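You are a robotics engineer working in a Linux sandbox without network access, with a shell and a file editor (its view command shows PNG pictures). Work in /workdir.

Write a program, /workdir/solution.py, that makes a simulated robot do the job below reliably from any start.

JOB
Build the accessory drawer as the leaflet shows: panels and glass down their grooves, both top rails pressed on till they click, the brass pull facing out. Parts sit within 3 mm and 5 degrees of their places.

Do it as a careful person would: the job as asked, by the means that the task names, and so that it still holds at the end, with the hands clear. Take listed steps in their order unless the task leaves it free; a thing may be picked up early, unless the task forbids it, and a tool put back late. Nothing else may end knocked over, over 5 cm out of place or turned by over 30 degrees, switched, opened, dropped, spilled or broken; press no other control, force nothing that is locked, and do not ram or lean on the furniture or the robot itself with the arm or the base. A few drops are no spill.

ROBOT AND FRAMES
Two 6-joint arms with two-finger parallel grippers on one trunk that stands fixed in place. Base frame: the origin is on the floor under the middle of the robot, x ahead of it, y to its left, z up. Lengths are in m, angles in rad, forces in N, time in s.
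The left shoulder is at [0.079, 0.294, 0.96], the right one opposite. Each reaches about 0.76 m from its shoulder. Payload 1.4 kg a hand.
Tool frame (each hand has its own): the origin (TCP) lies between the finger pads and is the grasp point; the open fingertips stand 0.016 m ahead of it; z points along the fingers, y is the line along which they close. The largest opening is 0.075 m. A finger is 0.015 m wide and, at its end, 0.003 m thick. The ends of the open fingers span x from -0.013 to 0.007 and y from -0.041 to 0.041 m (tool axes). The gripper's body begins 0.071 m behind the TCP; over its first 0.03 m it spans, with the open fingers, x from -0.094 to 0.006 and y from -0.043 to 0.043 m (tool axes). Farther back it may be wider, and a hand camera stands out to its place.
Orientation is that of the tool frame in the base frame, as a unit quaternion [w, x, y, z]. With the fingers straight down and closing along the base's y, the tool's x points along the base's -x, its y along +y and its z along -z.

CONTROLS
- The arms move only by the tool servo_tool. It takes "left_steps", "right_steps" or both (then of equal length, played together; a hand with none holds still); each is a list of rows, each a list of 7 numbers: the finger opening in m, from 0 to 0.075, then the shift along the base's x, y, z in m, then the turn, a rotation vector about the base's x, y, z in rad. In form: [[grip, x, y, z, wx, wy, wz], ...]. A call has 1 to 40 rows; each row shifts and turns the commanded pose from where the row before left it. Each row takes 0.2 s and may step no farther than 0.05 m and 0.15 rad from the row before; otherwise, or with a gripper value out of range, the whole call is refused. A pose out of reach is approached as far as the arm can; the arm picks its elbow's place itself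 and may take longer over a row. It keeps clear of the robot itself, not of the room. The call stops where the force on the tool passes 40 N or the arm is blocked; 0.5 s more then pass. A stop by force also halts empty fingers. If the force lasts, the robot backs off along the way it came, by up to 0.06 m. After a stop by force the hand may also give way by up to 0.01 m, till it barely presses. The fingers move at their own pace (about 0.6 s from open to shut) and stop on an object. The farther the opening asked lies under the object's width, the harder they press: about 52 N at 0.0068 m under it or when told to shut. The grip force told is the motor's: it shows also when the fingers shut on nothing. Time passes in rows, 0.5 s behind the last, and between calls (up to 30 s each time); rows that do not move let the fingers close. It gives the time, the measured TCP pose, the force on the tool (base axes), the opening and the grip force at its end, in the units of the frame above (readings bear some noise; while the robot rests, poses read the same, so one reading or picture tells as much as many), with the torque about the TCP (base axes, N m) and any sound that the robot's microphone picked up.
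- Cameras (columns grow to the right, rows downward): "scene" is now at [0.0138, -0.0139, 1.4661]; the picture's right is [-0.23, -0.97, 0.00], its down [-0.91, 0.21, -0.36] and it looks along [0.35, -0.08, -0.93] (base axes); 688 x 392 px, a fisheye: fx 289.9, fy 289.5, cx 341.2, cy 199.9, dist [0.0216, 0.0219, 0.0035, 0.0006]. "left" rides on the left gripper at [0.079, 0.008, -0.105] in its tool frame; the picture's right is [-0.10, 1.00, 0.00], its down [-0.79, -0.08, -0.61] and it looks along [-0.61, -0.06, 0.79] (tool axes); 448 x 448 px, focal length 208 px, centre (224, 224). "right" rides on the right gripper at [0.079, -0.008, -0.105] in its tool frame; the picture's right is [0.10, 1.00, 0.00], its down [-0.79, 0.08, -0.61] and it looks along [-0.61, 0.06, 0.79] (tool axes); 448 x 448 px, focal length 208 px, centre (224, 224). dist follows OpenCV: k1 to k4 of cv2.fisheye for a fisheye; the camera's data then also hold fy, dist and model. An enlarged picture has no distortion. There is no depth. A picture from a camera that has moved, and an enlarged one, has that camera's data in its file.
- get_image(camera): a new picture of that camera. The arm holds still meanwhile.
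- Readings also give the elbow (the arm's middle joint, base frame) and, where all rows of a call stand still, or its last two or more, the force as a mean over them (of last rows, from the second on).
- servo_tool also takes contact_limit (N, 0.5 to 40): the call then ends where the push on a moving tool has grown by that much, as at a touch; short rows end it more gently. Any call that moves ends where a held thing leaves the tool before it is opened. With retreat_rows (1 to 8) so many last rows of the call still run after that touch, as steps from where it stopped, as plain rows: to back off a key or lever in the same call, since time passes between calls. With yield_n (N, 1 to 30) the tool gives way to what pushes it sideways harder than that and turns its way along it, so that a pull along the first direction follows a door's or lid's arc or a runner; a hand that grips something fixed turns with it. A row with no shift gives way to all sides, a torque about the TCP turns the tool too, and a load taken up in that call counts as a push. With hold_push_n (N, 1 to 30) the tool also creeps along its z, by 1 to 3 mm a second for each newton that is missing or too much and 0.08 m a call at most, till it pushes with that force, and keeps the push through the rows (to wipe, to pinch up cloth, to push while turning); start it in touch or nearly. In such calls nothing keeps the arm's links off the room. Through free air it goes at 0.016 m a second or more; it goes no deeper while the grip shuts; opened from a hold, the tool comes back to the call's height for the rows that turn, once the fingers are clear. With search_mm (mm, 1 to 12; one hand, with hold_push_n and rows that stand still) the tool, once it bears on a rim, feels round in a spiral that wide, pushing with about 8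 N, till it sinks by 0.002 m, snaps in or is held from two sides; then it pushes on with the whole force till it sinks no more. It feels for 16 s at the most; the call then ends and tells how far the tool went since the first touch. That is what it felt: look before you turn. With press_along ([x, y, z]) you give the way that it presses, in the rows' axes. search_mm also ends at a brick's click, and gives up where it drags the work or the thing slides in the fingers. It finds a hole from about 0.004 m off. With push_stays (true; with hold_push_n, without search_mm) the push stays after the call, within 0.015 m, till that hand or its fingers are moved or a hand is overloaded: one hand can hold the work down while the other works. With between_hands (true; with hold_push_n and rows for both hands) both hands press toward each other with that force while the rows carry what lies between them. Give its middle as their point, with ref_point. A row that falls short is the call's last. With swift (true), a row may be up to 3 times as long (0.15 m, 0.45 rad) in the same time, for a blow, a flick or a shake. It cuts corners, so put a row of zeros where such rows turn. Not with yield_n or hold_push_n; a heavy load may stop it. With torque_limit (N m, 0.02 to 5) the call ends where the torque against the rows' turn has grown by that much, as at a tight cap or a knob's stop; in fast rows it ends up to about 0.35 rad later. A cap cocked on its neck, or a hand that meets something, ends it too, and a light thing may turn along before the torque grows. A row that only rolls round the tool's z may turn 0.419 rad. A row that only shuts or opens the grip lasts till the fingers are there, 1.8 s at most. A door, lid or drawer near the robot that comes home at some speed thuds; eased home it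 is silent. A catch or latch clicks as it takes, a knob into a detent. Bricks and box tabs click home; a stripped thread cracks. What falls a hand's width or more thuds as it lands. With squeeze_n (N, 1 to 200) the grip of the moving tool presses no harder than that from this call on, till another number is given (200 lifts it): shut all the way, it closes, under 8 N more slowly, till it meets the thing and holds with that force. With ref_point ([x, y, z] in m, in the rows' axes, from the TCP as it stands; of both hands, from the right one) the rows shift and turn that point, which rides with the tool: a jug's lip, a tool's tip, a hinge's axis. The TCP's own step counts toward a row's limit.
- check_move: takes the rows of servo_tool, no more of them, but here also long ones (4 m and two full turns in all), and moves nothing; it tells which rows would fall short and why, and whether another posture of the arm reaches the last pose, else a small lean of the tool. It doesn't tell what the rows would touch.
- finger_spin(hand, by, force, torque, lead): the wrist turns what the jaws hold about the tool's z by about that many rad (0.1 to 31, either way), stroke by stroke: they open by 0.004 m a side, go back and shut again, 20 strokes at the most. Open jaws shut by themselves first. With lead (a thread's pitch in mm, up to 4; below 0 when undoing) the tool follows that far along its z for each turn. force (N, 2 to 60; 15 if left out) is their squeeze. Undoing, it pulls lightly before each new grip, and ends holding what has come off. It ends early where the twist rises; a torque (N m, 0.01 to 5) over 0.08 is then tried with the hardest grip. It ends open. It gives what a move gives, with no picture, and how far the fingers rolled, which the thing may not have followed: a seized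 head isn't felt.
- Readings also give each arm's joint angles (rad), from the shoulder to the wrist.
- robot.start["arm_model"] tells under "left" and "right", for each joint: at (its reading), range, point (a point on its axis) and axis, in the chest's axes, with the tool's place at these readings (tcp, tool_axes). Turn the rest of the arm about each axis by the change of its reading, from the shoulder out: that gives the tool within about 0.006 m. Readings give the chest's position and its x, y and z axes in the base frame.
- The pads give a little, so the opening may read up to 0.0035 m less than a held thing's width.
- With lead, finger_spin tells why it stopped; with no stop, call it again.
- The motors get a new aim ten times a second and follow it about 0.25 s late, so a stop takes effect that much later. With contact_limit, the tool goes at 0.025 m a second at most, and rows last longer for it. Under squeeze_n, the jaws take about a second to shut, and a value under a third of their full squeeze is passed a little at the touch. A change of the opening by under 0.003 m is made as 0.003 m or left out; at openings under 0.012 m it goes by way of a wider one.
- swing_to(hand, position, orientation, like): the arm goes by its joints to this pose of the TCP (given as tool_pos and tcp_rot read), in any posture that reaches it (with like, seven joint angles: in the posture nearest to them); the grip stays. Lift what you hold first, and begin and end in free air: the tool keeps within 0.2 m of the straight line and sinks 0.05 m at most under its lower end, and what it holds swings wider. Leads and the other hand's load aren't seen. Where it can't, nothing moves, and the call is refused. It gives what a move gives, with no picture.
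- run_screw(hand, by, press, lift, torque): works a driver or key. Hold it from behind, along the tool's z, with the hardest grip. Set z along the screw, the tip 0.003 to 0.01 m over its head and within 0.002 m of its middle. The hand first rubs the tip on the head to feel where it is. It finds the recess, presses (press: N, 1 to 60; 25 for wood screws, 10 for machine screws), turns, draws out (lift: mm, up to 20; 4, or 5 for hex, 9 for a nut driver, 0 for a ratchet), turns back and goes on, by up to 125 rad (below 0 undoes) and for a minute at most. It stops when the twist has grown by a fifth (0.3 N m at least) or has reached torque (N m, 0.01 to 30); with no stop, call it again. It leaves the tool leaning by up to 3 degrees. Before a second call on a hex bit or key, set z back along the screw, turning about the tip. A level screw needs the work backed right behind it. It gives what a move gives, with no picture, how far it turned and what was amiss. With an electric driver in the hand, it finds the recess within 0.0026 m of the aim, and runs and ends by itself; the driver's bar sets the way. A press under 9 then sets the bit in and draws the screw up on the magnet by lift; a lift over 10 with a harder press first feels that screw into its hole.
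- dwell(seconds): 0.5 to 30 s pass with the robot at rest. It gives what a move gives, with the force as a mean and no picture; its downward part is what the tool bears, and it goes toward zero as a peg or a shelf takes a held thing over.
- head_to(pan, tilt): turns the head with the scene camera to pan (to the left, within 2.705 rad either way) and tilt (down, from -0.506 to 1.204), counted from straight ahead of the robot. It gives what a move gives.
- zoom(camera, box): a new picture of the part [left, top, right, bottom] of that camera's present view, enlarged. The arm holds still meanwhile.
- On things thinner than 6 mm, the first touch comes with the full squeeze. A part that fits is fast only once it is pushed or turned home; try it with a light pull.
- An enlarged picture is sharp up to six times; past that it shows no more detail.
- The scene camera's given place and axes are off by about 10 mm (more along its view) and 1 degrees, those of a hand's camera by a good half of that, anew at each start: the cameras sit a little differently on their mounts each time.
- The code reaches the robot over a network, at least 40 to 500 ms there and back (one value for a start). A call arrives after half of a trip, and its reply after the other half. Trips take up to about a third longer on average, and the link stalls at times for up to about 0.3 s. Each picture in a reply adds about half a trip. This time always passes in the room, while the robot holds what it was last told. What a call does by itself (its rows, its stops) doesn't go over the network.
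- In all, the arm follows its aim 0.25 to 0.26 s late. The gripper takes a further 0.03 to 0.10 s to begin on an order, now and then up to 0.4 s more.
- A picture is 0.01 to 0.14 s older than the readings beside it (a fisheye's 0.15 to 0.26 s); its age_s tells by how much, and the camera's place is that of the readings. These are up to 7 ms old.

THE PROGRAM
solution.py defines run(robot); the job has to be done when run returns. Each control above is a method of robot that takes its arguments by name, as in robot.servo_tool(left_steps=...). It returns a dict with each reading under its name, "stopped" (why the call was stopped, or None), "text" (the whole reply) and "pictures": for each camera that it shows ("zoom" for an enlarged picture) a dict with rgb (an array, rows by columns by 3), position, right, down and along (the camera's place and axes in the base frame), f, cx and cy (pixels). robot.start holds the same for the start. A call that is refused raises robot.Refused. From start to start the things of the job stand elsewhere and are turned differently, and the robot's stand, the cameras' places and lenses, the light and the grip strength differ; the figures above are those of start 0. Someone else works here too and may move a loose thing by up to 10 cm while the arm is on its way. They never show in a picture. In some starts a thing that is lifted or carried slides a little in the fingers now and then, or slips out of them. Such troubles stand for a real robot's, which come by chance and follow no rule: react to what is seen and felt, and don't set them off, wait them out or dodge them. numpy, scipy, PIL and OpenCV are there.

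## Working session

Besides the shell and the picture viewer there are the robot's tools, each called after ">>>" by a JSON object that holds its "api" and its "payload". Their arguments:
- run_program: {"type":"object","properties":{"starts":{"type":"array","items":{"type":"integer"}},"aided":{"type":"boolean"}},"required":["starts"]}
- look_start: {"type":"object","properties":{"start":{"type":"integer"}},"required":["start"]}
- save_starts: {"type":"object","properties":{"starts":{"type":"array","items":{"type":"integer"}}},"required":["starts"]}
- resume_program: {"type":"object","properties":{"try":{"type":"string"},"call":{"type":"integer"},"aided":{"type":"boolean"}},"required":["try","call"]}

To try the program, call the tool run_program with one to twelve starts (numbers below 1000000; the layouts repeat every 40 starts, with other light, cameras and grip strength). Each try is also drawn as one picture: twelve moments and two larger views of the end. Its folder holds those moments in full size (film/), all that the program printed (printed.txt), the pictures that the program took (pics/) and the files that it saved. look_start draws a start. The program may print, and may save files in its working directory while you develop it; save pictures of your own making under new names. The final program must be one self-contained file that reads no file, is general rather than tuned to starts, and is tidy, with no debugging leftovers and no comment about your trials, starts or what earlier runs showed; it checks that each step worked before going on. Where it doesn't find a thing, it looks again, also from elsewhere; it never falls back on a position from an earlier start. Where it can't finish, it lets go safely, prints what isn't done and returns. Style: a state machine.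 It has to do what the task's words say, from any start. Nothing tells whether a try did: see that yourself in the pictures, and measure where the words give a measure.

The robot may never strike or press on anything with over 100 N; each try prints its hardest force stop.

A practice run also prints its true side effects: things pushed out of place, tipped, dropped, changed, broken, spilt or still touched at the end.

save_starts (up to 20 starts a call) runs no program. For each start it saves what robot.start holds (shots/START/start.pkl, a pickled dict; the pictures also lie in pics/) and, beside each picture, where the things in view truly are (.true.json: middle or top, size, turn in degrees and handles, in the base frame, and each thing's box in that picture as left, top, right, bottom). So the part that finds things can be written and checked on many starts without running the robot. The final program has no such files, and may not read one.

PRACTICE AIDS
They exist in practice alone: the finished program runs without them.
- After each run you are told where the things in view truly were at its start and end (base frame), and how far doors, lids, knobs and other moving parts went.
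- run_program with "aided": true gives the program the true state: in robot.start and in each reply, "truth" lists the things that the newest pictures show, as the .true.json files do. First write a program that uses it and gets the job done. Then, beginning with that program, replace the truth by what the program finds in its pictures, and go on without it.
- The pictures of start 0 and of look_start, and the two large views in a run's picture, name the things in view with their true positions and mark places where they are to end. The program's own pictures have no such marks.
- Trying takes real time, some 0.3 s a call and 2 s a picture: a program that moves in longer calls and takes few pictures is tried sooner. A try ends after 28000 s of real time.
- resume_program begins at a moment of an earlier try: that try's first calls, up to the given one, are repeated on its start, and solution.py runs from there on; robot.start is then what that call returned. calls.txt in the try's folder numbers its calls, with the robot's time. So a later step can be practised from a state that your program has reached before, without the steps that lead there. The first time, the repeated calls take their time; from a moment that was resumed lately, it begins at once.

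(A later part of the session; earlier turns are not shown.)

```bash
cd /workdir; cat > /tmp/lst.py <<'E'
import json,pickle,numpy as np
for s in range(40):
    T={}
    for c in ('scene','left','right'):
        for t in json.load(open(f'shots/{s}/pics/000_{c}.true.json'))['things']:
            if 'size' not in t: 
                print('    nosize',t)
                continue
            T[(t['name'],tuple(t['centre']))]=t
    bb=[t for t in T.values() if t['name'].startswith('grey')]
    if bb: b=bb[0]
    else:
        g=[t for t in T.values() if t['name'].startswith('glass')][0]
        b={'centre':[g['centre'][0],round(g['centre'][1]+.215,3)],'yaw':g['yaw']-90}
    a=np.radians(b['yaw']+90); R=np.array([[np.cos(a),np.sin(a)],[-np.sin(a),np.cos(a)]])
    def rel(t): 
        p=R@(np.array(t['centre'][:2])-b['centre'][:2]); return f"{p[0]*1000:.0f},{p[1]*1000:.0f},{(t['yaw']-b['yaw']+180)%360-180:.0f}"+(f",t{t['tilt']}" if t['tilt'] else '')+(f",z{t['centre'][2]*1000-748:.0f}" if t['name'][:2] in('to','br') else '')
    print(s,'B',b['centre'][:2],b['yaw'],' '.join(f"{t['name'][:2]}:{rel(t)}" for k,t in sorted(T.items()) if t is not b and t['name'][:2] in ('dr','to','br')), [rel(t) for k,t in sorted(T.items()) if t['name'][:2] in ('ba','si')] if s%4==0 else '')
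E
python3 /tmp/lst.py
```

```text
0 B [0.529, 0.007] -91.0 br:-164,155,-116,t16,z8 dr:36,-4,6 to:11,-438,159,z6 to:50,435,-66,z6 ['2,-280,90', '28,215,0', '28,280,0']
1 B [0.432, -0.034] -89.0 br:-177,-30,-29,t34,z7 dr:46,-24,2 to:-2,414,-146,t7,z9 to:5,-401,150,t7,z11 
2 B [0.423, -0.042] -91.0 br:-108,262,13,t16,z8 dr:0,0,0 to:11,364,167,z14 to:30,-425,-30,t7,z8 
    nosize {'name': 'white lounge t-shirt', 'centre': [0.738, -0.233, 0.784], 'corners': [[0.654, -0.132, 0.742], [0.675, -0.308, 0.801], [0.828, -0.304, 0.743], [0.803, -0.085, 0.747]], 'top_z': 0.884, 'own_corners': [[0.832, -0.225, 0.743], [0.728, -0.251, 0.742], [0.819, -0.104, 0.752], [0.807, -0.292, 0.741]], 'lies_open': 0.12, 'neck': [0.628, -0.201, 0.745], 'box': [286, 177, 354, 237]}
    nosize {'name': 'white lounge t-shirt', 'centre': [0.738, -0.233, 0.784], 'corners': [[0.654, -0.132, 0.742], [0.675, -0.308, 0.801], [0.828, -0.304, 0.743], [0.803, -0.085, 0.747]], 'top_z': 0.884, 'own_corners': [[0.832, -0.225, 0.743], [0.728, -0.251, 0.742], [0.819, -0.104, 0.752], [0.807, -0.292, 0.741]], 'lies_open': 0.12, 'neck': [0.628, -0.201, 0.745], 'box': [78, 305, 182, 364]}
    nosize {'name': 'white lounge t-shirt', 'centre': [0.738, -0.233, 0.784], 'corners': [[0.654, -0.132, 0.742], [0.675, -0.308, 0.801], [0.828, -0.304, 0.743], [0.803, -0.085, 0.747]], 'top_z': 0.884, 'own_corners': [[0.832, -0.225, 0.743], [0.728, -0.251, 0.742], [0.819, -0.104, 0.752], [0.807, -0.292, 0.741]], 'lies_open': 0.12, 'neck': [0.628, -0.201, 0.745], 'box': [152, 260, 242, 331]}
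3 B [0.425, -0.141] -91.0 br:-155,-62,44,t16,z8 dr:0,0,0 to:-32,-427,153,z6 to:-6,427,-145,t7,z8 
4 B [0.369, -0.075] -89.0 br:-116,381,114,t16,z8 dr:21,47,-90 to:-38,-339,0,z14 to:53,433,-23,z6 ['-3,-280,90', '32,280,0', '32,215,0']
5 B [0.429, -0.092] -91.0 br:-159,207,-63,t4,z10 dr:0,0,0 to:31,-359,-14,z14 to:23,411,126,t7,z10 
6 B [0.54, -0.123] -90.0 br:-30,411,-23,t16,z8 dr:0,0,0 to:-47,-329,-5,t19,z12 to:-1,355,0,z14 
7 B [0.44, -0.085] -90.0 br:-152,328,21,t16,z8 dr:15,26,-89 to:-39,-406,137,t7,z10 to:-2,355,0,z14 
8 B [0.387, -0.039] -89.0 br:-132,208,-79,t16,z8 dr:9,19,106 to:-5,-433,-66,t5,z7 to:18,431,-42,t7,z7 ['-3,-280,90', '32,279,0', '32,214,0']
9 B [0.387, -0.104] -91.0 br:-158,199,109,t16,z8 dr:23,-19,170 to:-9,-410,-85,z6 to:9,443,129,t6,z7 
    nosize {'name': 'olive lounge shorts', 'centre': [0.699, 0.235, 0.77], 'corners': [[0.574, 0.294, 0.75], [0.669, 0.111, 0.741], [0.839, 0.267, 0.75], [0.7, 0.367, 0.75]], 'top_z': 0.851, 'own_corners': [[0.748, 0.226, 0.741], [0.744, 0.337, 0.741], [0.627, 0.36, 0.744], [0.602, 0.218, 0.743]], 'lies_open': 0.19, 'neck': [0.676, 0.316, 0.741], 'box': [280, 50, 357, 104]}
    nosize {'name': 'olive lounge shorts', 'centre': [0.699, 0.235, 0.77], 'corners': [[0.574, 0.294, 0.75], [0.669, 0.111, 0.741], [0.839, 0.267, 0.75], [0.7, 0.367, 0.75]], 'top_z': 0.851, 'own_corners': [[0.748, 0.226, 0.741], [0.744, 0.337, 0.741], [0.627, 0.36, 0.744], [0.602, 0.218, 0.743]], 'lies_open': 0.19, 'neck': [0.676, 0.316, 0.741], 'box': [172, 245, 270, 333]}
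    nosize {'name': 'olive lounge shorts', 'centre': [0.699, 0.235, 0.77], 'corners': [[0.574, 0.294, 0.75], [0.669, 0.111, 0.741], [0.839, 0.267, 0.75], [0.7, 0.367, 0.75]], 'top_z': 0.851, 'own_corners': [[0.748, 0.226, 0.741], [0.744, 0.337, 0.741], [0.627, 0.36, 0.744], [0.602, 0.218, 0.743]], 'lies_open': 0.19, 'neck': [0.676, 0.316, 0.741], 'box': [269, 293, 276, 330]}
10 B [0.368, 0.027] -91.0 br:-125,201,-106,t16,z8 dr:-1,-27,-91 to:-12,-439,-143,t7,z7 to:-3,423,-129,t6,z8 
11 B [0.425, -0.19] -90.0 br:-147,343,-28,t16,z8 dr:0,0,0 to:-6,444,-145,t6,z6 to:3,-411,-165,z6 
12 B [0.439, -0.064] -90.0 br:-142,41,87,t16,z8 dr:34,6,171 to:-89,-390,-162,t9,z12 to:40,427,-35,z6 ['1,-280,90', '29,215,0', '29,280,0']
13 B [0.437, 0.016] -91.0 br:-156,306,-29,t16,z8 dr:17,50,-87 to:-49,-434,163,z6 to:6,435,138,t6,z7 
    nosize {'name': 'white lounge t-shirt', 'centre': [0.738, -0.283, 0.784], 'corners': [[0.654, -0.182, 0.742], [0.675, -0.358, 0.801], [0.828, -0.354, 0.743], [0.803, -0.135, 0.747]], 'top_z': 0.884, 'own_corners': [[0.832, -0.275, 0.743], [0.728, -0.301, 0.742], [0.819, -0.154, 0.752], [0.807, -0.342, 0.741]], 'lies_open': 0.12, 'neck': [0.628, -0.251, 0.745], 'box': [364, 103, 436, 165]}
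    nosize {'name': 'white lounge t-shirt', 'centre': [0.738, -0.283, 0.784], 'corners': [[0.654, -0.182, 0.742], [0.675, -0.358, 0.801], [0.828, -0.354, 0.743], [0.803, -0.135, 0.747]], 'top_z': 0.884, 'own_corners': [[0.832, -0.275, 0.743], [0.728, -0.301, 0.742], [0.819, -0.154, 0.752], [0.807, -0.342, 0.741]], 'lies_open': 0.12, 'neck': [0.628, -0.251, 0.745], 'box': [0, 291, 64, 353]}
    nosize {'name': 'white lounge t-shirt', 'centre': [0.738, -0.283, 0.784], 'corners': [[0.654, -0.182, 0.742], [0.675, -0.358, 0.801], [0.828, -0.354, 0.743], [0.803, -0.135, 0.747]], 'top_z': 0.884, 'own_corners': [[0.832, -0.275, 0.743], [0.728, -0.301, 0.742], [0.819, -0.154, 0.752], [0.807, -0.342, 0.741]], 'lies_open': 0.12, 'neck': [0.628, -0.251, 0.745], 'box': [160, 252, 237, 304]}
14 B [0.426, -0.195] -89.0 br:-122,293,-86,t16,z8 dr:42,-23,12 to:-78,-384,4,t35,z11 to:82,403,13,z6 
15 B [0.475, -0.04] -90.0 br:-152,287,158,t16,z8 dr:19,-72,-84 to:-41,-443,78,t4,z6 to:21,368,164,t3,z12 
16 B [0.478, -0.135] -89.0 br:-151,377,-75,t16,z8 dr:15,-28,-104 to:-27,-443,-171,t15,z5 to:3,355,0,z14 ['-2,-280,90', '32,214,0', '33,279,0']
17 B [0.416, -0.13] -90.0 br:-149,185,-13,t16,z8 dr:0,0,0 to:21,-423,-40,t7,z8 to:62,406,42,z6 
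18 B [0.431, -0.107] -91.0 br:-186,290,-18,t30,z2 dr:30,-52,90 to:-40,-429,-120,z6 to:24,415,124,t6,z9 
19 B [0.471, -0.119] -91.0 br:-107,237,150,t16,z8 dr:26,8,-163 to:-49,-358,-22,t4,z14 to:65,420,-146,z6 
20 B [0.437, -0.108] -90.0 br:-80,404,104,t16,z8 dr:-5,43,102 to:-2,355,0,z14 to:0,-425,65,z6 ['2,-280,90', '29,215,0', '29,280,0']
21 B [0.475, -0.18] -89.0 br:-116,304,-136,t16,z8 dr:20,-45,92 to:19,418,-22,z6 to:6,-424,177,z6 
22 B [0.434, -0.01] -90.0 br:-156,312,-102,t16,z8 dr:0,0,0 to:-22,-390,-4,t23,z10 to:17,437,93,z6 
23 B [0.486, 0.032] -90.0 br:-117,311,-89,t16,z8 dr:9,-41,-95 to:8,424,-34,t7,z8 to:14,-416,179,z6 
24 B [0.425, -0.09] -90.0 br:-164,301,-76,t16,z8 dr:-7,30,104 to:0,355,0,z14 to:43,-414,-4,z6 ['0,-280,90', '30,215,0', '30,280,0']
25 B [0.523, 0.011] -90.0 br:-25,417,94,t16,z8 dr:42,-5,8 to:-55,-377,145,t7,z14 to:3,355,0,z14 
26 B [0.372, -0.139] -91.0 br:-140,341,-83,t16,z8 dr:9,-33,-109 to:-49,-431,80,z6 to:80,415,-180,z6 
27 B [0.525, -0.09] -90.0 br:-114,215,-28,t16,z8 dr:-7,-50,-76 to:-46,-385,2,t21,z11 to:92,383,-140,t4,z12 
28 B [0.431, -0.032] -89.0 br:-158,-46,7,t16,z8 dr:53,-39,-1 to:-17,-336,6,z14 to:45,388,-143,z6 ['-2,-280,90', '31,214,0', '32,279,0']
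29 B [0.479, -0.135] -90.0 br:-124,300,-154,t16,z8 dr:-5,29,5 to:-13,-396,171,z6 to:48,405,1,z6 
    nosize {'name': 'white lounge t-shirt', 'centre': [0.688, -0.182, 0.784], 'corners': [[0.604, -0.082, 0.742], [0.625, -0.258, 0.801], [0.778, -0.253, 0.743], [0.753, -0.035, 0.747]], 'top_z': 0.884, 'own_corners': [[0.782, -0.174, 0.743], [0.678, -0.2, 0.742], [0.769, -0.053, 0.752], [0.757, -0.242, 0.741]], 'lies_open': 0.12, 'neck': [0.578, -0.15, 0.745], 'box': [213, 55, 281, 122]}
    nosize {'name': 'olive lounge shorts', 'centre': [0.699, 0.135, 0.77], 'corners': [[0.574, 0.194, 0.75], [0.669, 0.011, 0.741], [0.839, 0.167, 0.75], [0.7, 0.267, 0.75]], 'top_z': 0.851, 'own_corners': [[0.748, 0.126, 0.741], [0.744, 0.237, 0.741], [0.627, 0.26, 0.744], [0.602, 0.118, 0.743]], 'lies_open': 0.19, 'neck': [0.676, 0.216, 0.741], 'box': [138, 92, 214, 176]}
    nosize {'name': 'white lounge t-shirt', 'centre': [0.688, -0.182, 0.784], 'corners': [[0.604, -0.082, 0.742], [0.625, -0.258, 0.801], [0.778, -0.253, 0.743], [0.753, -0.035, 0.747]], 'top_z': 0.884, 'own_corners': [[0.782, -0.174, 0.743], [0.678, -0.2, 0.742], [0.769, -0.053, 0.752], [0.757, -0.242, 0.741]], 'lies_open': 0.12, 'neck': [0.578, -0.15, 0.745], 'box': [44, 265, 125, 353]}
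    nosize {'name': 'olive lounge shorts', 'centre': [0.699, 0.135, 0.77], 'corners': [[0.574, 0.194, 0.75], [0.669, 0.011, 0.741], [0.839, 0.167, 0.75], [0.7, 0.267, 0.75]], 'top_z': 0.851, 'own_corners': [[0.748, 0.126, 0.741], [0.744, 0.237, 0.741], [0.627, 0.26, 0.744], [0.602, 0.118, 0.743]], 'lies_open': 0.19, 'neck': [0.676, 0.216, 0.741], 'box': [179, 259, 281, 338]}
    nosize {'name': 'white lounge t-shirt', 'centre': [0.688, -0.182, 0.784], 'corners': [[0.604, -0.082, 0.742], [0.625, -0.258, 0.801], [0.778, -0.253, 0.743], [0.753, -0.035, 0.747]], 'top_z': 0.884, 'own_corners': [[0.782, -0.174, 0.743], [0.678, -0.2, 0.742], [0.769, -0.053, 0.752], [0.757, -0.242, 0.741]], 'lies_open': 0.12, 'neck': [0.578, -0.15, 0.745], 'box': [165, 265, 254, 315]}
    nosize {'name': 'olive lounge shorts', 'centre': [0.699, 0.135, 0.77], 'corners': [[0.574, 0.194, 0.75], [0.669, 0.011, 0.741], [0.839, 0.167, 0.75], [0.7, 0.267, 0.75]], 'top_z': 0.851, 'own_corners': [[0.748, 0.126, 0.741], [0.744, 0.237, 0.741], [0.627, 0.26, 0.744], [0.602, 0.118, 0.743]], 'lies_open': 0.19, 'neck': [0.676, 0.216, 0.741], 'box': [329, 274, 380, 339]}
30 B [0.37, -0.1] -90.0 br:-164,331,-11,t17,z8 dr:0,0,0 to:19,-363,21,t3,z12 to:51,418,-169,z6 
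31 B [0.54, -0.079] -89.0 br:-119,251,-4,t16,z8 dr:-3,0,0 to:-55,-423,15,z6 to:-5,383,173,t3,z11 
32 B [0.527, 0.022] -89.0 br:-167,327,71,t16,z8 dr:39,76,-91 to:-36,-349,-179,z14 to:41,401,149,t25,z10 ['0,-280,90', '31,280,0', '31,214,0']
33 B [0.478, -0.073] -89.0 br:-149,137,-146,t16,z8 dr:-3,0,0 to:-4,-445,124,t5,z7 to:65,392,-22,z6 
    nosize {'name': 'white lounge t-shirt', 'centre': [0.738, -0.233, 0.784], 'corners': [[0.654, -0.132, 0.742], [0.675, -0.308, 0.801], [0.828, -0.304, 0.743], [0.803, -0.085, 0.747]], 'top_z': 0.884, 'own_corners': [[0.832, -0.225, 0.743], [0.728, -0.251, 0.742], [0.819, -0.104, 0.752], [0.807, -0.292, 0.741]], 'lies_open': 0.12, 'neck': [0.628, -0.201, 0.745], 'box': [238, 43, 305, 109]}
    nosize {'name': 'white lounge t-shirt', 'centre': [0.738, -0.233, 0.784], 'corners': [[0.654, -0.132, 0.742], [0.675, -0.308, 0.801], [0.828, -0.304, 0.743], [0.803, -0.085, 0.747]], 'top_z': 0.884, 'own_corners': [[0.832, -0.225, 0.743], [0.728, -0.251, 0.742], [0.819, -0.104, 0.752], [0.807, -0.292, 0.741]], 'lies_open': 0.12, 'neck': [0.628, -0.201, 0.745], 'box': [0, 299, 84, 375]}
    nosize {'name': 'white lounge t-shirt', 'centre': [0.738, -0.233, 0.784], 'corners': [[0.654, -0.132, 0.742], [0.675, -0.308, 0.801], [0.828, -0.304, 0.743], [0.803, -0.085, 0.747]], 'top_z': 0.884, 'own_corners': [[0.832, -0.225, 0.743], [0.728, -0.251, 0.742], [0.819, -0.104, 0.752], [0.807, -0.292, 0.741]], 'lies_open': 0.12, 'neck': [0.628, -0.201, 0.745], 'box': [149, 251, 242, 321]}
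34 B [0.426, -0.146] -89.0 br:-109,290,-89,t16,z8 dr:-3,40,-76 to:-79,-367,165,t4,z13 to:75,370,179,t4,z13 
35 B [0.518, 0.025] -90.0 br:-166,63,-108,t16,z8 dr:1,27,4 to:-44,-443,-156,t8,z6 to:91,393,-26,z6 
36 B [0.479, -0.055] -92.0 br:-176,236,-30,t34,z7 dr:-3,30,-100 to:7,448,-52,t6,z7 to:39,-402,41,t7,z11 ['1,-280,90', '29,215,0', '29,280,0']
37 B [0.526, -0.018] -89.0 br:-65,407,-154,t16,z8 dr:43,-24,-179 to:-58,-377,8,t21,z14 to:2,355,0,z14 
    nosize {'name': 'white lounge t-shirt', 'centre': [0.688, -0.183, 0.784], 'corners': [[0.604, -0.082, 0.742], [0.625, -0.258, 0.801], [0.778, -0.254, 0.743], [0.753, -0.035, 0.747]], 'top_z': 0.884, 'own_corners': [[0.782, -0.175, 0.743], [0.678, -0.201, 0.742], [0.769, -0.054, 0.752], [0.757, -0.242, 0.741]], 'lies_open': 0.12, 'neck': [0.578, -0.151, 0.745], 'box': [353, 69, 432, 102]}
    nosize {'name': 'white lounge t-shirt', 'centre': [0.688, -0.183, 0.784], 'corners': [[0.604, -0.082, 0.742], [0.625, -0.258, 0.801], [0.778, -0.254, 0.743], [0.753, -0.035, 0.747]], 'top_z': 0.884, 'own_corners': [[0.782, -0.175, 0.743], [0.678, -0.201, 0.742], [0.769, -0.054, 0.752], [0.757, -0.242, 0.741]], 'lies_open': 0.12, 'neck': [0.578, -0.151, 0.745], 'box': [65, 258, 173, 315]}
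    nosize {'name': 'white lounge t-shirt', 'centre': [0.688, -0.183, 0.784], 'corners': [[0.604, -0.082, 0.742], [0.625, -0.258, 0.801], [0.778, -0.254, 0.743], [0.753, -0.035, 0.747]], 'top_z': 0.884, 'own_corners': [[0.782, -0.175, 0.743], [0.678, -0.201, 0.742], [0.769, -0.054, 0.752], [0.757, -0.242, 0.741]], 'lies_open': 0.12, 'neck': [0.578, -0.151, 0.745], 'box': [151, 246, 226, 310]}
38 B [0.381, -0.09] -89.0 br:-115,353,-173,t16,z8 dr:23,49,98 to:29,458,0,z-2 
39 B [0.418, -0.138] -91.0 br:-166,-25,-106,t16,z8 dr:0,0,0 to:42,-432,70,t6,z8 to:86,390,-153,t7,z12 
```

```bash
cd /workdir; cat > solution.py <<'E'
import numpy as np, pickle
def run(robot):
    s=robot.start
    print(s.get('truth'))
    out=[]
    def z(cam,box):
        r=robot.zoom(camera=cam,box=box); p=r['pictures']['zoom']
        print(box,{k:(v if k!='rgb' else v.shape) for k,v in p.items()})
        return r
    r=z('scene',[375,10,500,115])
    print(r['text'])
    z('scene',[380,25,440,70]);z('scene',[435,25,495,70]);z('scene',[380,65,440,112]);z('scene',[435,65,495,112])
    z('scene',[255,110,390,230])
    z('scene',[205,210,265,255])
    z('scene',[170,130,270,240])
    z('scene',[370,105,480,215])
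    z('scene',[340,170,390,220])
    z('scene',[255,135,305,175])
E
```

```text
(no output)
```

>>> {"api": "run_program", "payload": {"starts": [2], "aided": true}}

```text
start 2: the program ran to its end; ended at 3 s after 11 calls; force stops 0; side effects: none; picture: runs/004_start2/film.png
truly, at the start (base frame, m): drawer floor middle [0.423, -0.042, 0.796], turned -91.0 degrees; side panel middle [0.458, 0.172, 0.784], turned -91.0 degrees; side panel middle [0.46, 0.237, 0.784], turned -91.0 degrees; back panel middle [0.416, -0.322, 0.784], turned -1.0 degrees; glass pane middle [0.418, -0.257, 0.784], turned -1.0 degrees; brass pull middle [0.32, 0.222, 0.756], turned -78.0 degrees; top rail middle [0.44, 0.322, 0.762], turned 76.0 degrees; top rail middle [0.446, -0.467, 0.756], turned -121.0 degrees; grey work board middle [0.423, -0.042, 0.752], turned -91.0 degrees
truly, at the end (base frame, m): drawer floor middle [0.423, -0.042, 0.796], turned -91.0 degrees; side panel middle [0.458, 0.172, 0.784], turned -91.0 degrees; side panel middle [0.46, 0.237, 0.784], turned -91.0 degrees; back panel middle [0.416, -0.322, 0.784], turned -1.0 degrees; glass pane middle [0.418, -0.257, 0.784], turned -1.0 degrees; brass pull middle [0.32, 0.222, 0.756], turned -78.0 degrees; top rail middle [0.44, 0.322, 0.762], turned 76.0 degrees; top rail middle [0.446, -0.467, 0.756], turned -121.0 degrees; grey work board middle [0.423, -0.042, 0.752], turned -91.0 degrees
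 array([ 0.0205, -0.0147,  1.4712]), 'right': array([-0.2146, -0.9767,  0.    ]), 'down': array([-0.8799,  0.1934, -0.434 ]), 'along': array([ 0.4239, -0.0932, -0.9009]), 'f': 2268.0, 'cx': -810.8, 'cy': 1758.8, 'age_s': 0.198, 'rgb': (688, 688, 3)}
[380, 65, 440, 112] {'position': array([ 0.0205, -0.0147,  1.4712]), 'right': array([-0.2146, -0.9767,  0.    ]), 'down': array([-0.8799,  0.1934, -0.434 ]), 'along': array([ 0.4239, -0.0932, -0.9009]), 'f': 2566.5, 'cx': -321.2, 'cy': 1414.3, 'age_s': 0.212, 'rgb': (688, 688, 3)}
[435, 65, 495, 112] {'position': array([ 0.0205, -0.0147,  1.4712]), 'right': array([-0.2146, -0.9767,  0.    ]), 'down': array([-0.8799,  0.1934, -0.434 ]), 'along': array([ 0.4239, -0.0932, -0.9009]), 'f': 2440.5, 'cx': -840.8, 'cy': 1409.7, 'age_s': 0.227, 'rgb': (688, 688, 3)}
[255, 110, 390, 230] {'position': array([ 0.0205, -0.0147,  1.4712]), 'right': array([-0.2146, -0.9767,  0.    ]), 'down': array([-0.8799,  0.1934, -0.434 ]), 'along': array([ 0.4239, -0.0932, -0.9009]), 'f': 1402.5, 'cx': 442.3, 'cy': 499.6, 'age_s': 0.208, 'rgb': (688, 688, 3)}
[205, 210, 265, 255] {'position': array([ 0.0205, -0.0147,  1.4712]), 'right': array([-0.2146, -0.9767,  0.    ]), 'down': array([-0.8799,  0.1934, -0.434 ]), 'along': array([ 0.4239, -0.0932, -0.9009]), 'f': 2566.5, 'cx': 1343.2, 'cy': 32.5, 'age_s': 0.223, 'rgb': (688, 688, 3)}
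[170, 130, 270, 240] {'position': array([ 0.0205, -0.0147,  1.4712]), 'right': array([-0.2146, -0.9767,  0.    ]), 'down': array([-0.8799,  0.1934, -0.434 ]), 'along': array([ 0.4239, -0.0932, -0.9009]), 'f': 1590.9, 'cx': 1080.2, 'cy': 439.1, 'age_s': 0.214, 'rgb': (688, 688, 3)}
[370, 105, 480, 215] {'position': array([ 0.0205, -0.0147,  1.4712]), 'right': array([-0.2146, -0.9767,  0.    ]), 'down': array([-0.8799,  0.1934, -0.434 ]), 'along': array([ 0.4239, -0.0932, -0.9009]), 'f': 1582.7, 'cx': -157.8, 'cy': 588.9, 'age_s': 0.219, 'rgb': (688, 688, 3)}
[340, 170, 390, 220] {'position': array([ 0.0205, -0.0147,  1.4712]), 'right': array([-0.2146, -0.9767,  0.    ]), 'down': array([-0.8799,  0.1934, -0.434 ]), 'along': array([ 0.4239, -0.0932, -0.9009]), 'f': 2566.5, 'cx': 130.6, 'cy': 388.0, 'age_s': 0.2, 'rgb': (688, 688, 3)}
[255, 135, 305, 175] {'position': array([ 0.0205, -0.0147,  1.4712]), 'right': array([-0.2146, -0.9767,  0.    ]), 'down': array([-0.8799,  0.1934, -0.434 ]), 'along': array([ 0.4239, -0.0932, -0.9009]), 'f': 2566.5, 'cx': 903.4, 'cy': 755.5, 'age_s': 0.215, 'rgb': (688, 688, 3)}
```

```bash
cd /workdir; ls runs/004_start2 runs/004_start2/*/; head -c 5000 runs/004_start2/printed.txt; cat runs/004_start2/calls.txt
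```

```text
runs/004_start2:
calls.txt
film
film.png
pics
printed.txt
solution.py

runs/004_start2/film/:
00_0s.png
01_0s.png
02_0s.png
03_0s.png
04_0s.png
05_0s.png
06_3s.png
07_3s.png
08_3s.png
09_3s.png
10_3s.png
11_3s.png

runs/004_start2/pics/:
000_left.json
000_left.png
000_right.json
000_right.png
000_scene.json
000_scene.png
001_zoom.json
001_zoom.png
002_zoom.json
002_zoom.png
003_zoom.json
003_zoom.png
004_zoom.json
004_zoom.png
005_zoom.json
005_zoom.png
006_zoom.json
006_zoom.png
007_zoom.json
007_zoom.png
008_zoom.json
008_zoom.png
009_zoom.json
009_zoom.png
010_zoom.json
010_zoom.png
011_zoom.json
011_zoom.png
[{'name': 'drawer floor', 'centre': [0.423, -0.042, 0.796], 'size': [0.3, 0.22, 0.097], 'yaw': -91.0, 'tilt': 0, 'foot_top_z': [0.748, 0.845]}, {'name': 'side panel', 'centre': [0.458, 0.172, 0.784], 'size': [0.008, 0.186, 0.071], 'yaw': -91.0, 'tilt': 0, 'foot_top_z': [0.748, 0.819]}, {'name': 'side panel', 'centre': [0.46, 0.237, 0.784], 'size': [0.008, 0.186, 0.071], 'yaw': -91.0, 'tilt': 0, 'foot_top_z': [0.748, 0.819]}, {'name': 'back panel', 'centre': [0.416, -0.322, 0.784], 'size': [0.266, 0.008, 0.071], 'yaw': -1.0, 'tilt': 0, 'foot_top_z': [0.748, 0.819]}, {'name': 'glass pane', 'centre': [0.418, -0.257, 0.784], 'size': [0.266, 0.004, 0.071], 'yaw': -1.0, 'tilt': 0, 'foot_top_z': [0.748, 0.819]}, {'name': 'brass pull', 'centre': [0.32, 0.222, 0.756], 'size': [0.048, 0.025, 0.018], 'yaw': -78.0, 'tilt': 16, 'foot_top_z': [0.744, 0.768]}, {'name': 'top rail', 'centre': [0.44, 0.322, 0.762], 'size': [0.022, 0.22, 0.012], 'yaw': 76.0, 'tilt': 0, 'foot_top_z': [0.756, 0.768]}, {'name': 'top rail', 'centre': [0.446, -0.467, 0.756], 'size': [0.022, 0.22, 0.012], 'yaw': -121.0, 'tilt': 7, 'foot_top_z': [0.742, 0.77]}, {'name': 'grey work board', 'centre':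 [0.423, -0.042, 0.752], 'size': [0.88, 0.34, 0.024], 'yaw': -91.0, 'tilt': 0, 'foot_top_z': [0.74, 0.764]}]
[375, 10, 500, 115] {'position': array([ 0.0205, -0.0147,  1.4712]), 'right': array([-0.2146, -0.9767,  0.    ]), 'down': array([-0.8799,  0.1934, -0.434 ]), 'along': array([ 0.4239, -0.0932, -0.9009]), 'f': 1178.2, 'cx': -141.8, 'cy': 1018.7, 'age_s': 0.202, 'rgb': (688, 688, 3)}
4.06 times; it has an f, cx and cy of its own
[380, 25, 440, 70] {'position': array([ 0.0205, -0.0147,  1.4712]), 'right': array([-0.2146, -0.9767,  0.    ]), 'down': array([-0.8799,  0.1934, -0.434 ]), 'along': array([ 0.4239, -0.0932, -0.9009]), 'f': 2566.5, 'cx': -353.3, 'cy': 1871.2, 'age_s': 0.216, 'rgb': (688, 688, 3)}
[435, 25, 495, 70] {'position': array([ 0.0205, -0.0147,  1.4712]), 'right': array([-0.2146, -0.9767,  0.    ]), 'down': array([-0.8799,  0.1934, -0.434 ]), 'along': array([ 0.4239, -0.0932, -0.9009]), 'f': 2268.0, 'cx': -810.8, 'cy': 1758.8, 'age_s': 0.198, 'rgb': (688, 688, 3)}
[380, 65, 440, 112] {'position': array([ 0.0205, -0.0147,  1.4712]), 'right': array([-0.2146, -0.9767,  0.    ]), 'down': array([-0.8799,  0.1934, -0.434 ]), 'along': array([ 0.4239, -0.0932, -0.9009]), 'f': 2566.5, 'cx': -321.2, 'cy': 1414.3, 'age_s': 0.212, 'rgb': (688, 688, 3)}
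[435, 65, 495, 112] {'position': array([ 0.0205, -0.0147,  1.4712]), 'right': array([-0.2146, -0.9767,  0.    ]), 'down': array([-0.8799,  0.1934, -0.434 ]), 'along': array([ 0.4239, -0.0932, -0.9009]), 'f': 2440.5, 'cx': -840.8, 'cy': 1409.7, 'age_s': 0.227, 'rgb': (688, 688, 3)}
[255, 110, 390, 230] {'position': array([ 0.0205, -0.0147,  1.4712]), 'right': array([-0.2146, -0.9767,  0.    ]), 'down': array([-0.8799,  0.1934, -0.434 ]), 'along': array([ 0.4239, -0.0932, -0.9009]), 'f': 1402.5, 'cx': 442.3, 'cy': 499.6, 'age_s': 0.208, 'rgb': (688, 688, 3)}
[205, 210, 265, 255] {'position': array([ 0.0205, -0.0147,  1.4712]), 'right': array([-0.2146, -0.9767,  0.    ]), 'down': array([-0.8799,  0.1934, -0.434 ]), 'along': array([ 0.4239, -0.0932, -0.9009]), 'f': 2566.5, 'cx': 1343.2, 'cy': 32.5, 'age_s': 0.223, 'rgb': (688, 688, 3)}
[170, 130, 270, 240] {'position': array([ 0.0205, -0.0147,  1.4712]), 'right': array([-0.2146, -0.9767,  0.    ]), 'down': array([-0.8799,  0.1934, -0.434 ]), 'along': array([ 0.4239, -0.0932, -0.9009]), 'f': 1590.9, 'cx': 1080.2, 'cy': 439.1, 'age_s': 0.214, 'rgb': (688, 688, 3)}
[370, 105, 480, 215] {'position': array([ 0.0205, -0.0147,  1.4712]), 'right': array([-0.2146, -0.9767,  0.    ]), 'down': array([-0.8799,  0.1934, -0.434 ]), 'along': array([ 0.4239, -0.0932, -0.9009]), 'f': 1582.7, 'cx': -157.8, 'cy': 588.9, 'age_s': 0.219, 'rgb': (688, 688, 3)}
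[340, 170, 390, 220] {'position': array([ 0.0205, -0.0147,  1.4712]), 'right': array([-0.2146, -0.9767,  0.    ]), 'down': array([-0.8799,  0.1934, -0.434 ]), 'along': array([ 0.4239, -0.0932, -0.9009]), 'f': 2566.5, 'cx': 130.6, 'cy': 388.0, 'age_s': 0.2, 'rgb': (688, 688, 3)}
[255, 135, 305, 175] {'position': array([ 0.0205, -0.0147,  1.4712]), 'right': array([-0.2146, -0.9767,  0.    ]), 'down': array([-0.8799,  0.1934, -0.434 ]), 'along': array([ 0.4239, -0.0932, -0.9009]), 'f': 2566.5, 'cx': 903.4, 'cy': 755.5, 'age_s': 0.215, 'rgb': (688, 688, 3)}
1 0.1 s zoom
2 0.4 s zoom
3 0.7 s zoom
4 0.9 s zoom
5 1.2 s zoom
6 1.5 s zoom
7 1.8 s zoom
8 2.1 s zoom
9 2.4 s zoom
10 2.6 s zoom
11 2.9 s zoom
```

View /workdir/runs/004_start2/film.png

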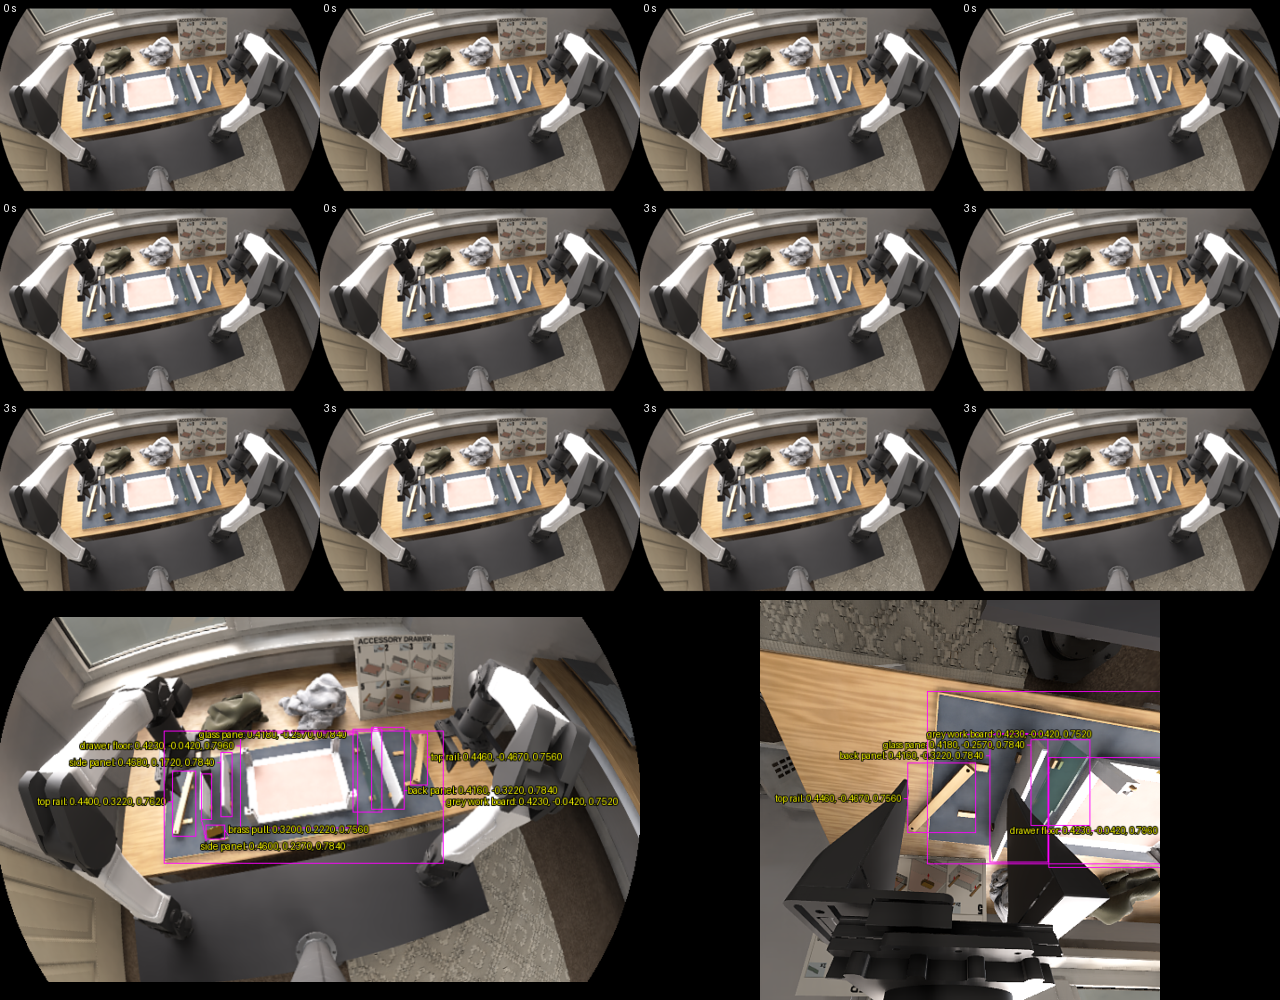

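```bash
cd /workdir; mkdir -p dev; cat > dev/mont.py <<'E'
import sys
from PIL import Image, ImageDraw
# usage: mont.py out cols size files...
out=sys.argv[1]; cols=int(sys.argv[2]); sz=int(sys.argv[3]); fs=sys.argv[4:]
ims=[Image.open(f).convert('RGB') for f in fs]
ims=[i.resize((sz,int(i.height*sz/i.width)),Image.LANCZOS) for i in ims]
h=max(i.height for i in ims); rows=(len(ims)+cols-1)//cols
W=Image.new('RGB',(sz*cols,h*rows))
for k,i in enumerate(ims):
    ImageDraw.Draw(i).text((3,3),'/'.join(fs[k].split('/')[-3:]).replace('pics/',''),fill=(255,255,0))
    W.paste(i,(sz*(k%cols),h*(k//cols)))
W.save(out)
E
P=runs/004_start2/pics; python3 dev/mont.py /tmp/a.png 2 688 $P/00[2-5]_zoom.png;  python3 dev/mont.py /tmp/b.png 3 600 $P/00[6-9]_zoom.png $P/01[01]_zoom.png
```

```text
(no output)
```

View /tmp/a.png

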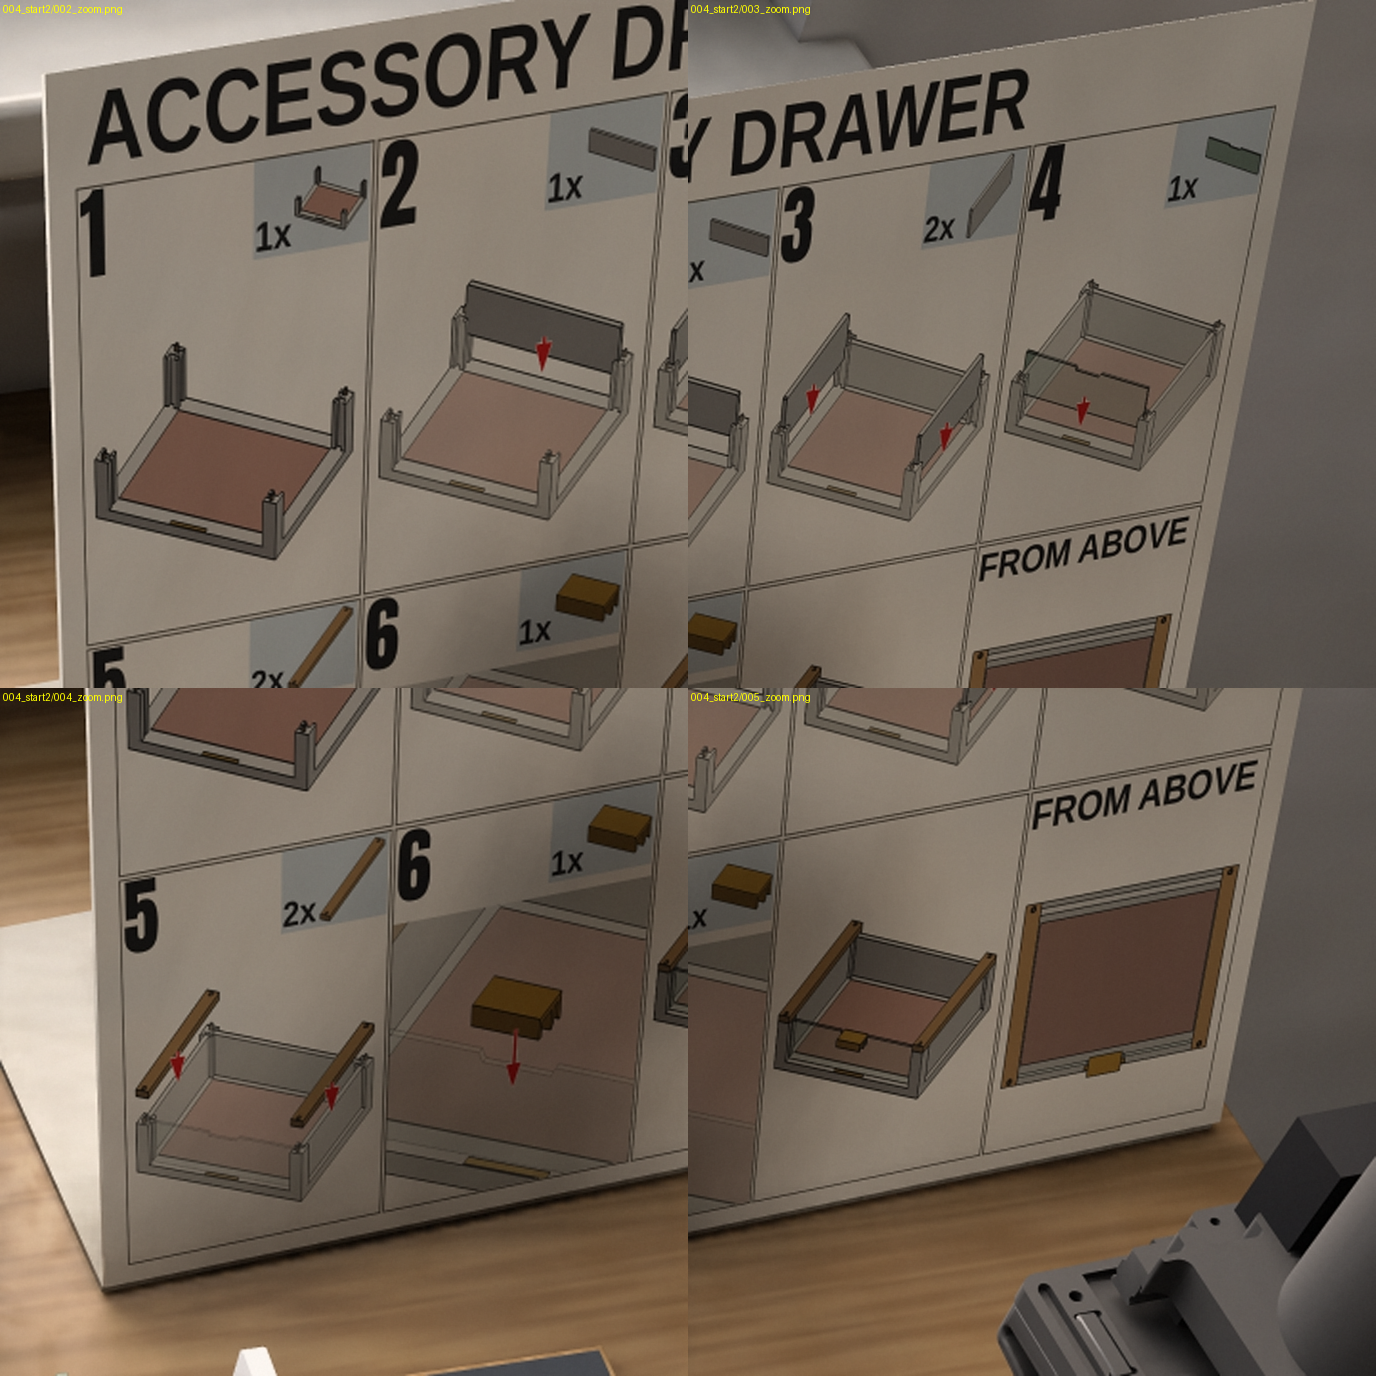

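View /tmp/b.png

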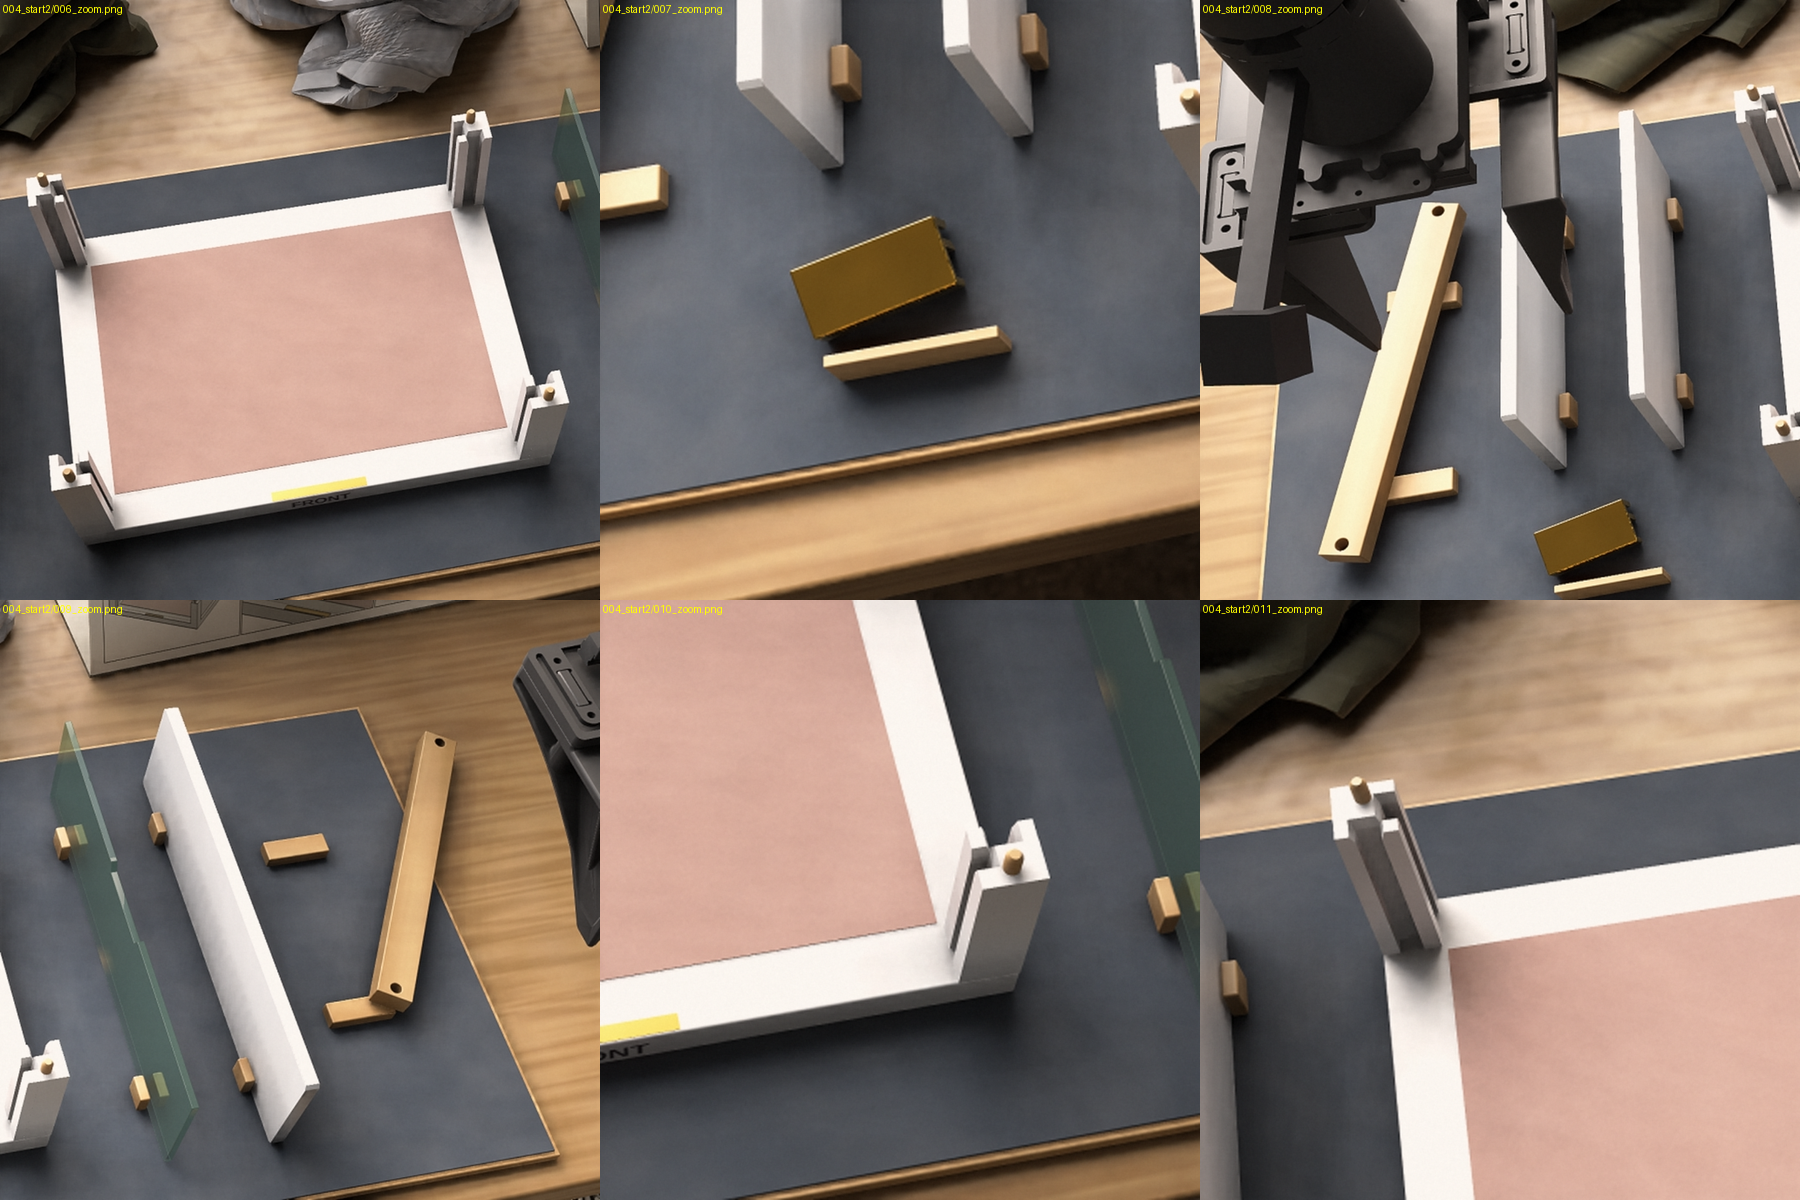

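```bash
cd /workdir; cat > dev/kin.py <<'E'
import numpy as np
import cv2
from scipy.spatial.transform import Rotation as Rot

def rotv(v):
    return cv2.Rodrigues(np.asarray(v, float).reshape(3))[0]

def vrot(R):
    return Rot.from_matrix(R).as_rotvec()

def pose(R=None, p=(0, 0, 0)):
    T = np.eye(4)
    if R is not None:
        T[:3, :3] = R
    T[:3, 3] = p
    return T

def inv(T):
    return pose(T[:3, :3].T, -T[:3, :3].T @ T[:3, 3])

def quat_R(q):
    return Rot.from_quat([q[1], q[2], q[3], q[0]]).as_matrix()

def rz(a): return rotv([0, 0, a])
def ry(a): return rotv([0, a, 0])
def rx(a): return rotv([a, 0, 0])
DOWN = np.diag([-1.0, 1.0, -1.0])
def tool_R(yaw, tilt):
    return rz(yaw) @ ry(-tilt) @ DOWN
def read(r, h):
    return pose(quat_R(r[h + '_tcp_rot']), r[h + '_tool_pos'])
E
cat > dev/e1.py <<'E'
import pickle
np.set_printoptions(precision=2, suppress=True, linewidth=200)
def run(robot):
    S={'r':robot.start}
    def go(h,p,R,g=0.075):
        T=read(S['r'],h); d=np.array(p)-T[:3,3]; w=vrot(R@T[:3,:3].T)
        n=int(max(np.linalg.norm(d)/0.03,np.linalg.norm(w)/0.1))+1
        S['r']=r=robot.servo_tool(**{h+'_steps':[[g,*(d/n),*(w/n)]]*n})
        T=read(r,h); print('go',h,'err mm',(T[:3,3]-p)*1000,'deg',np.degrees(vrot(T[:3,:3]@R.T)),r['stopped'],list(r['pictures']),r[h+'_contact_force'],r['time_s'])
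    def step(h,d,w=(0,0,0),g=0.075,n=1):
        T0=read(S['r'],h)
        S['r']=r=robot.servo_tool(**{h+'_steps':[[g,*(np.array(d)/1000/n),*(np.radians(w)/n)]]*n})
        T=read(r,h); print('step',d,w,'->',(T[:3,3]-T0[:3,3])*1000,np.degrees(vrot(T[:3,:3]@T0[:3,:3].T)),r[h+'_contact_force'],r['time_s'])
    go('right',[0.36,-0.18,0.90],tool_R(0,0.0))
    print(S['r']['text'])
    for i in range(3): step('right',[0,0,0])
    for ax in range(3):
        for s in (1,1,1,1,1,1,-1,-1,-1,-1,-1,-1,-1,-1,3,-3):
            d=[0,0,0]; d[ax]=s; step('right',d)
    for ax in range(3):
        for s in (.5,.5,.5,.5,-.5,-.5,-.5,-.5,-.5,-.5):
            d=[0,0,0]; d[ax]=s; step('right',[0,0,0],d)
    r=robot.get_image(camera='right'); print(r['text'])
    print(robot.check_move(right_steps=[[0.075,0.3,0,0,0,0,0]])['text'])
    print(robot.head_to(pan=-0.1,tilt=1.05)['text'])
E
cat dev/kin.py dev/e1.py > solution.py
```

```text
(no output)
```

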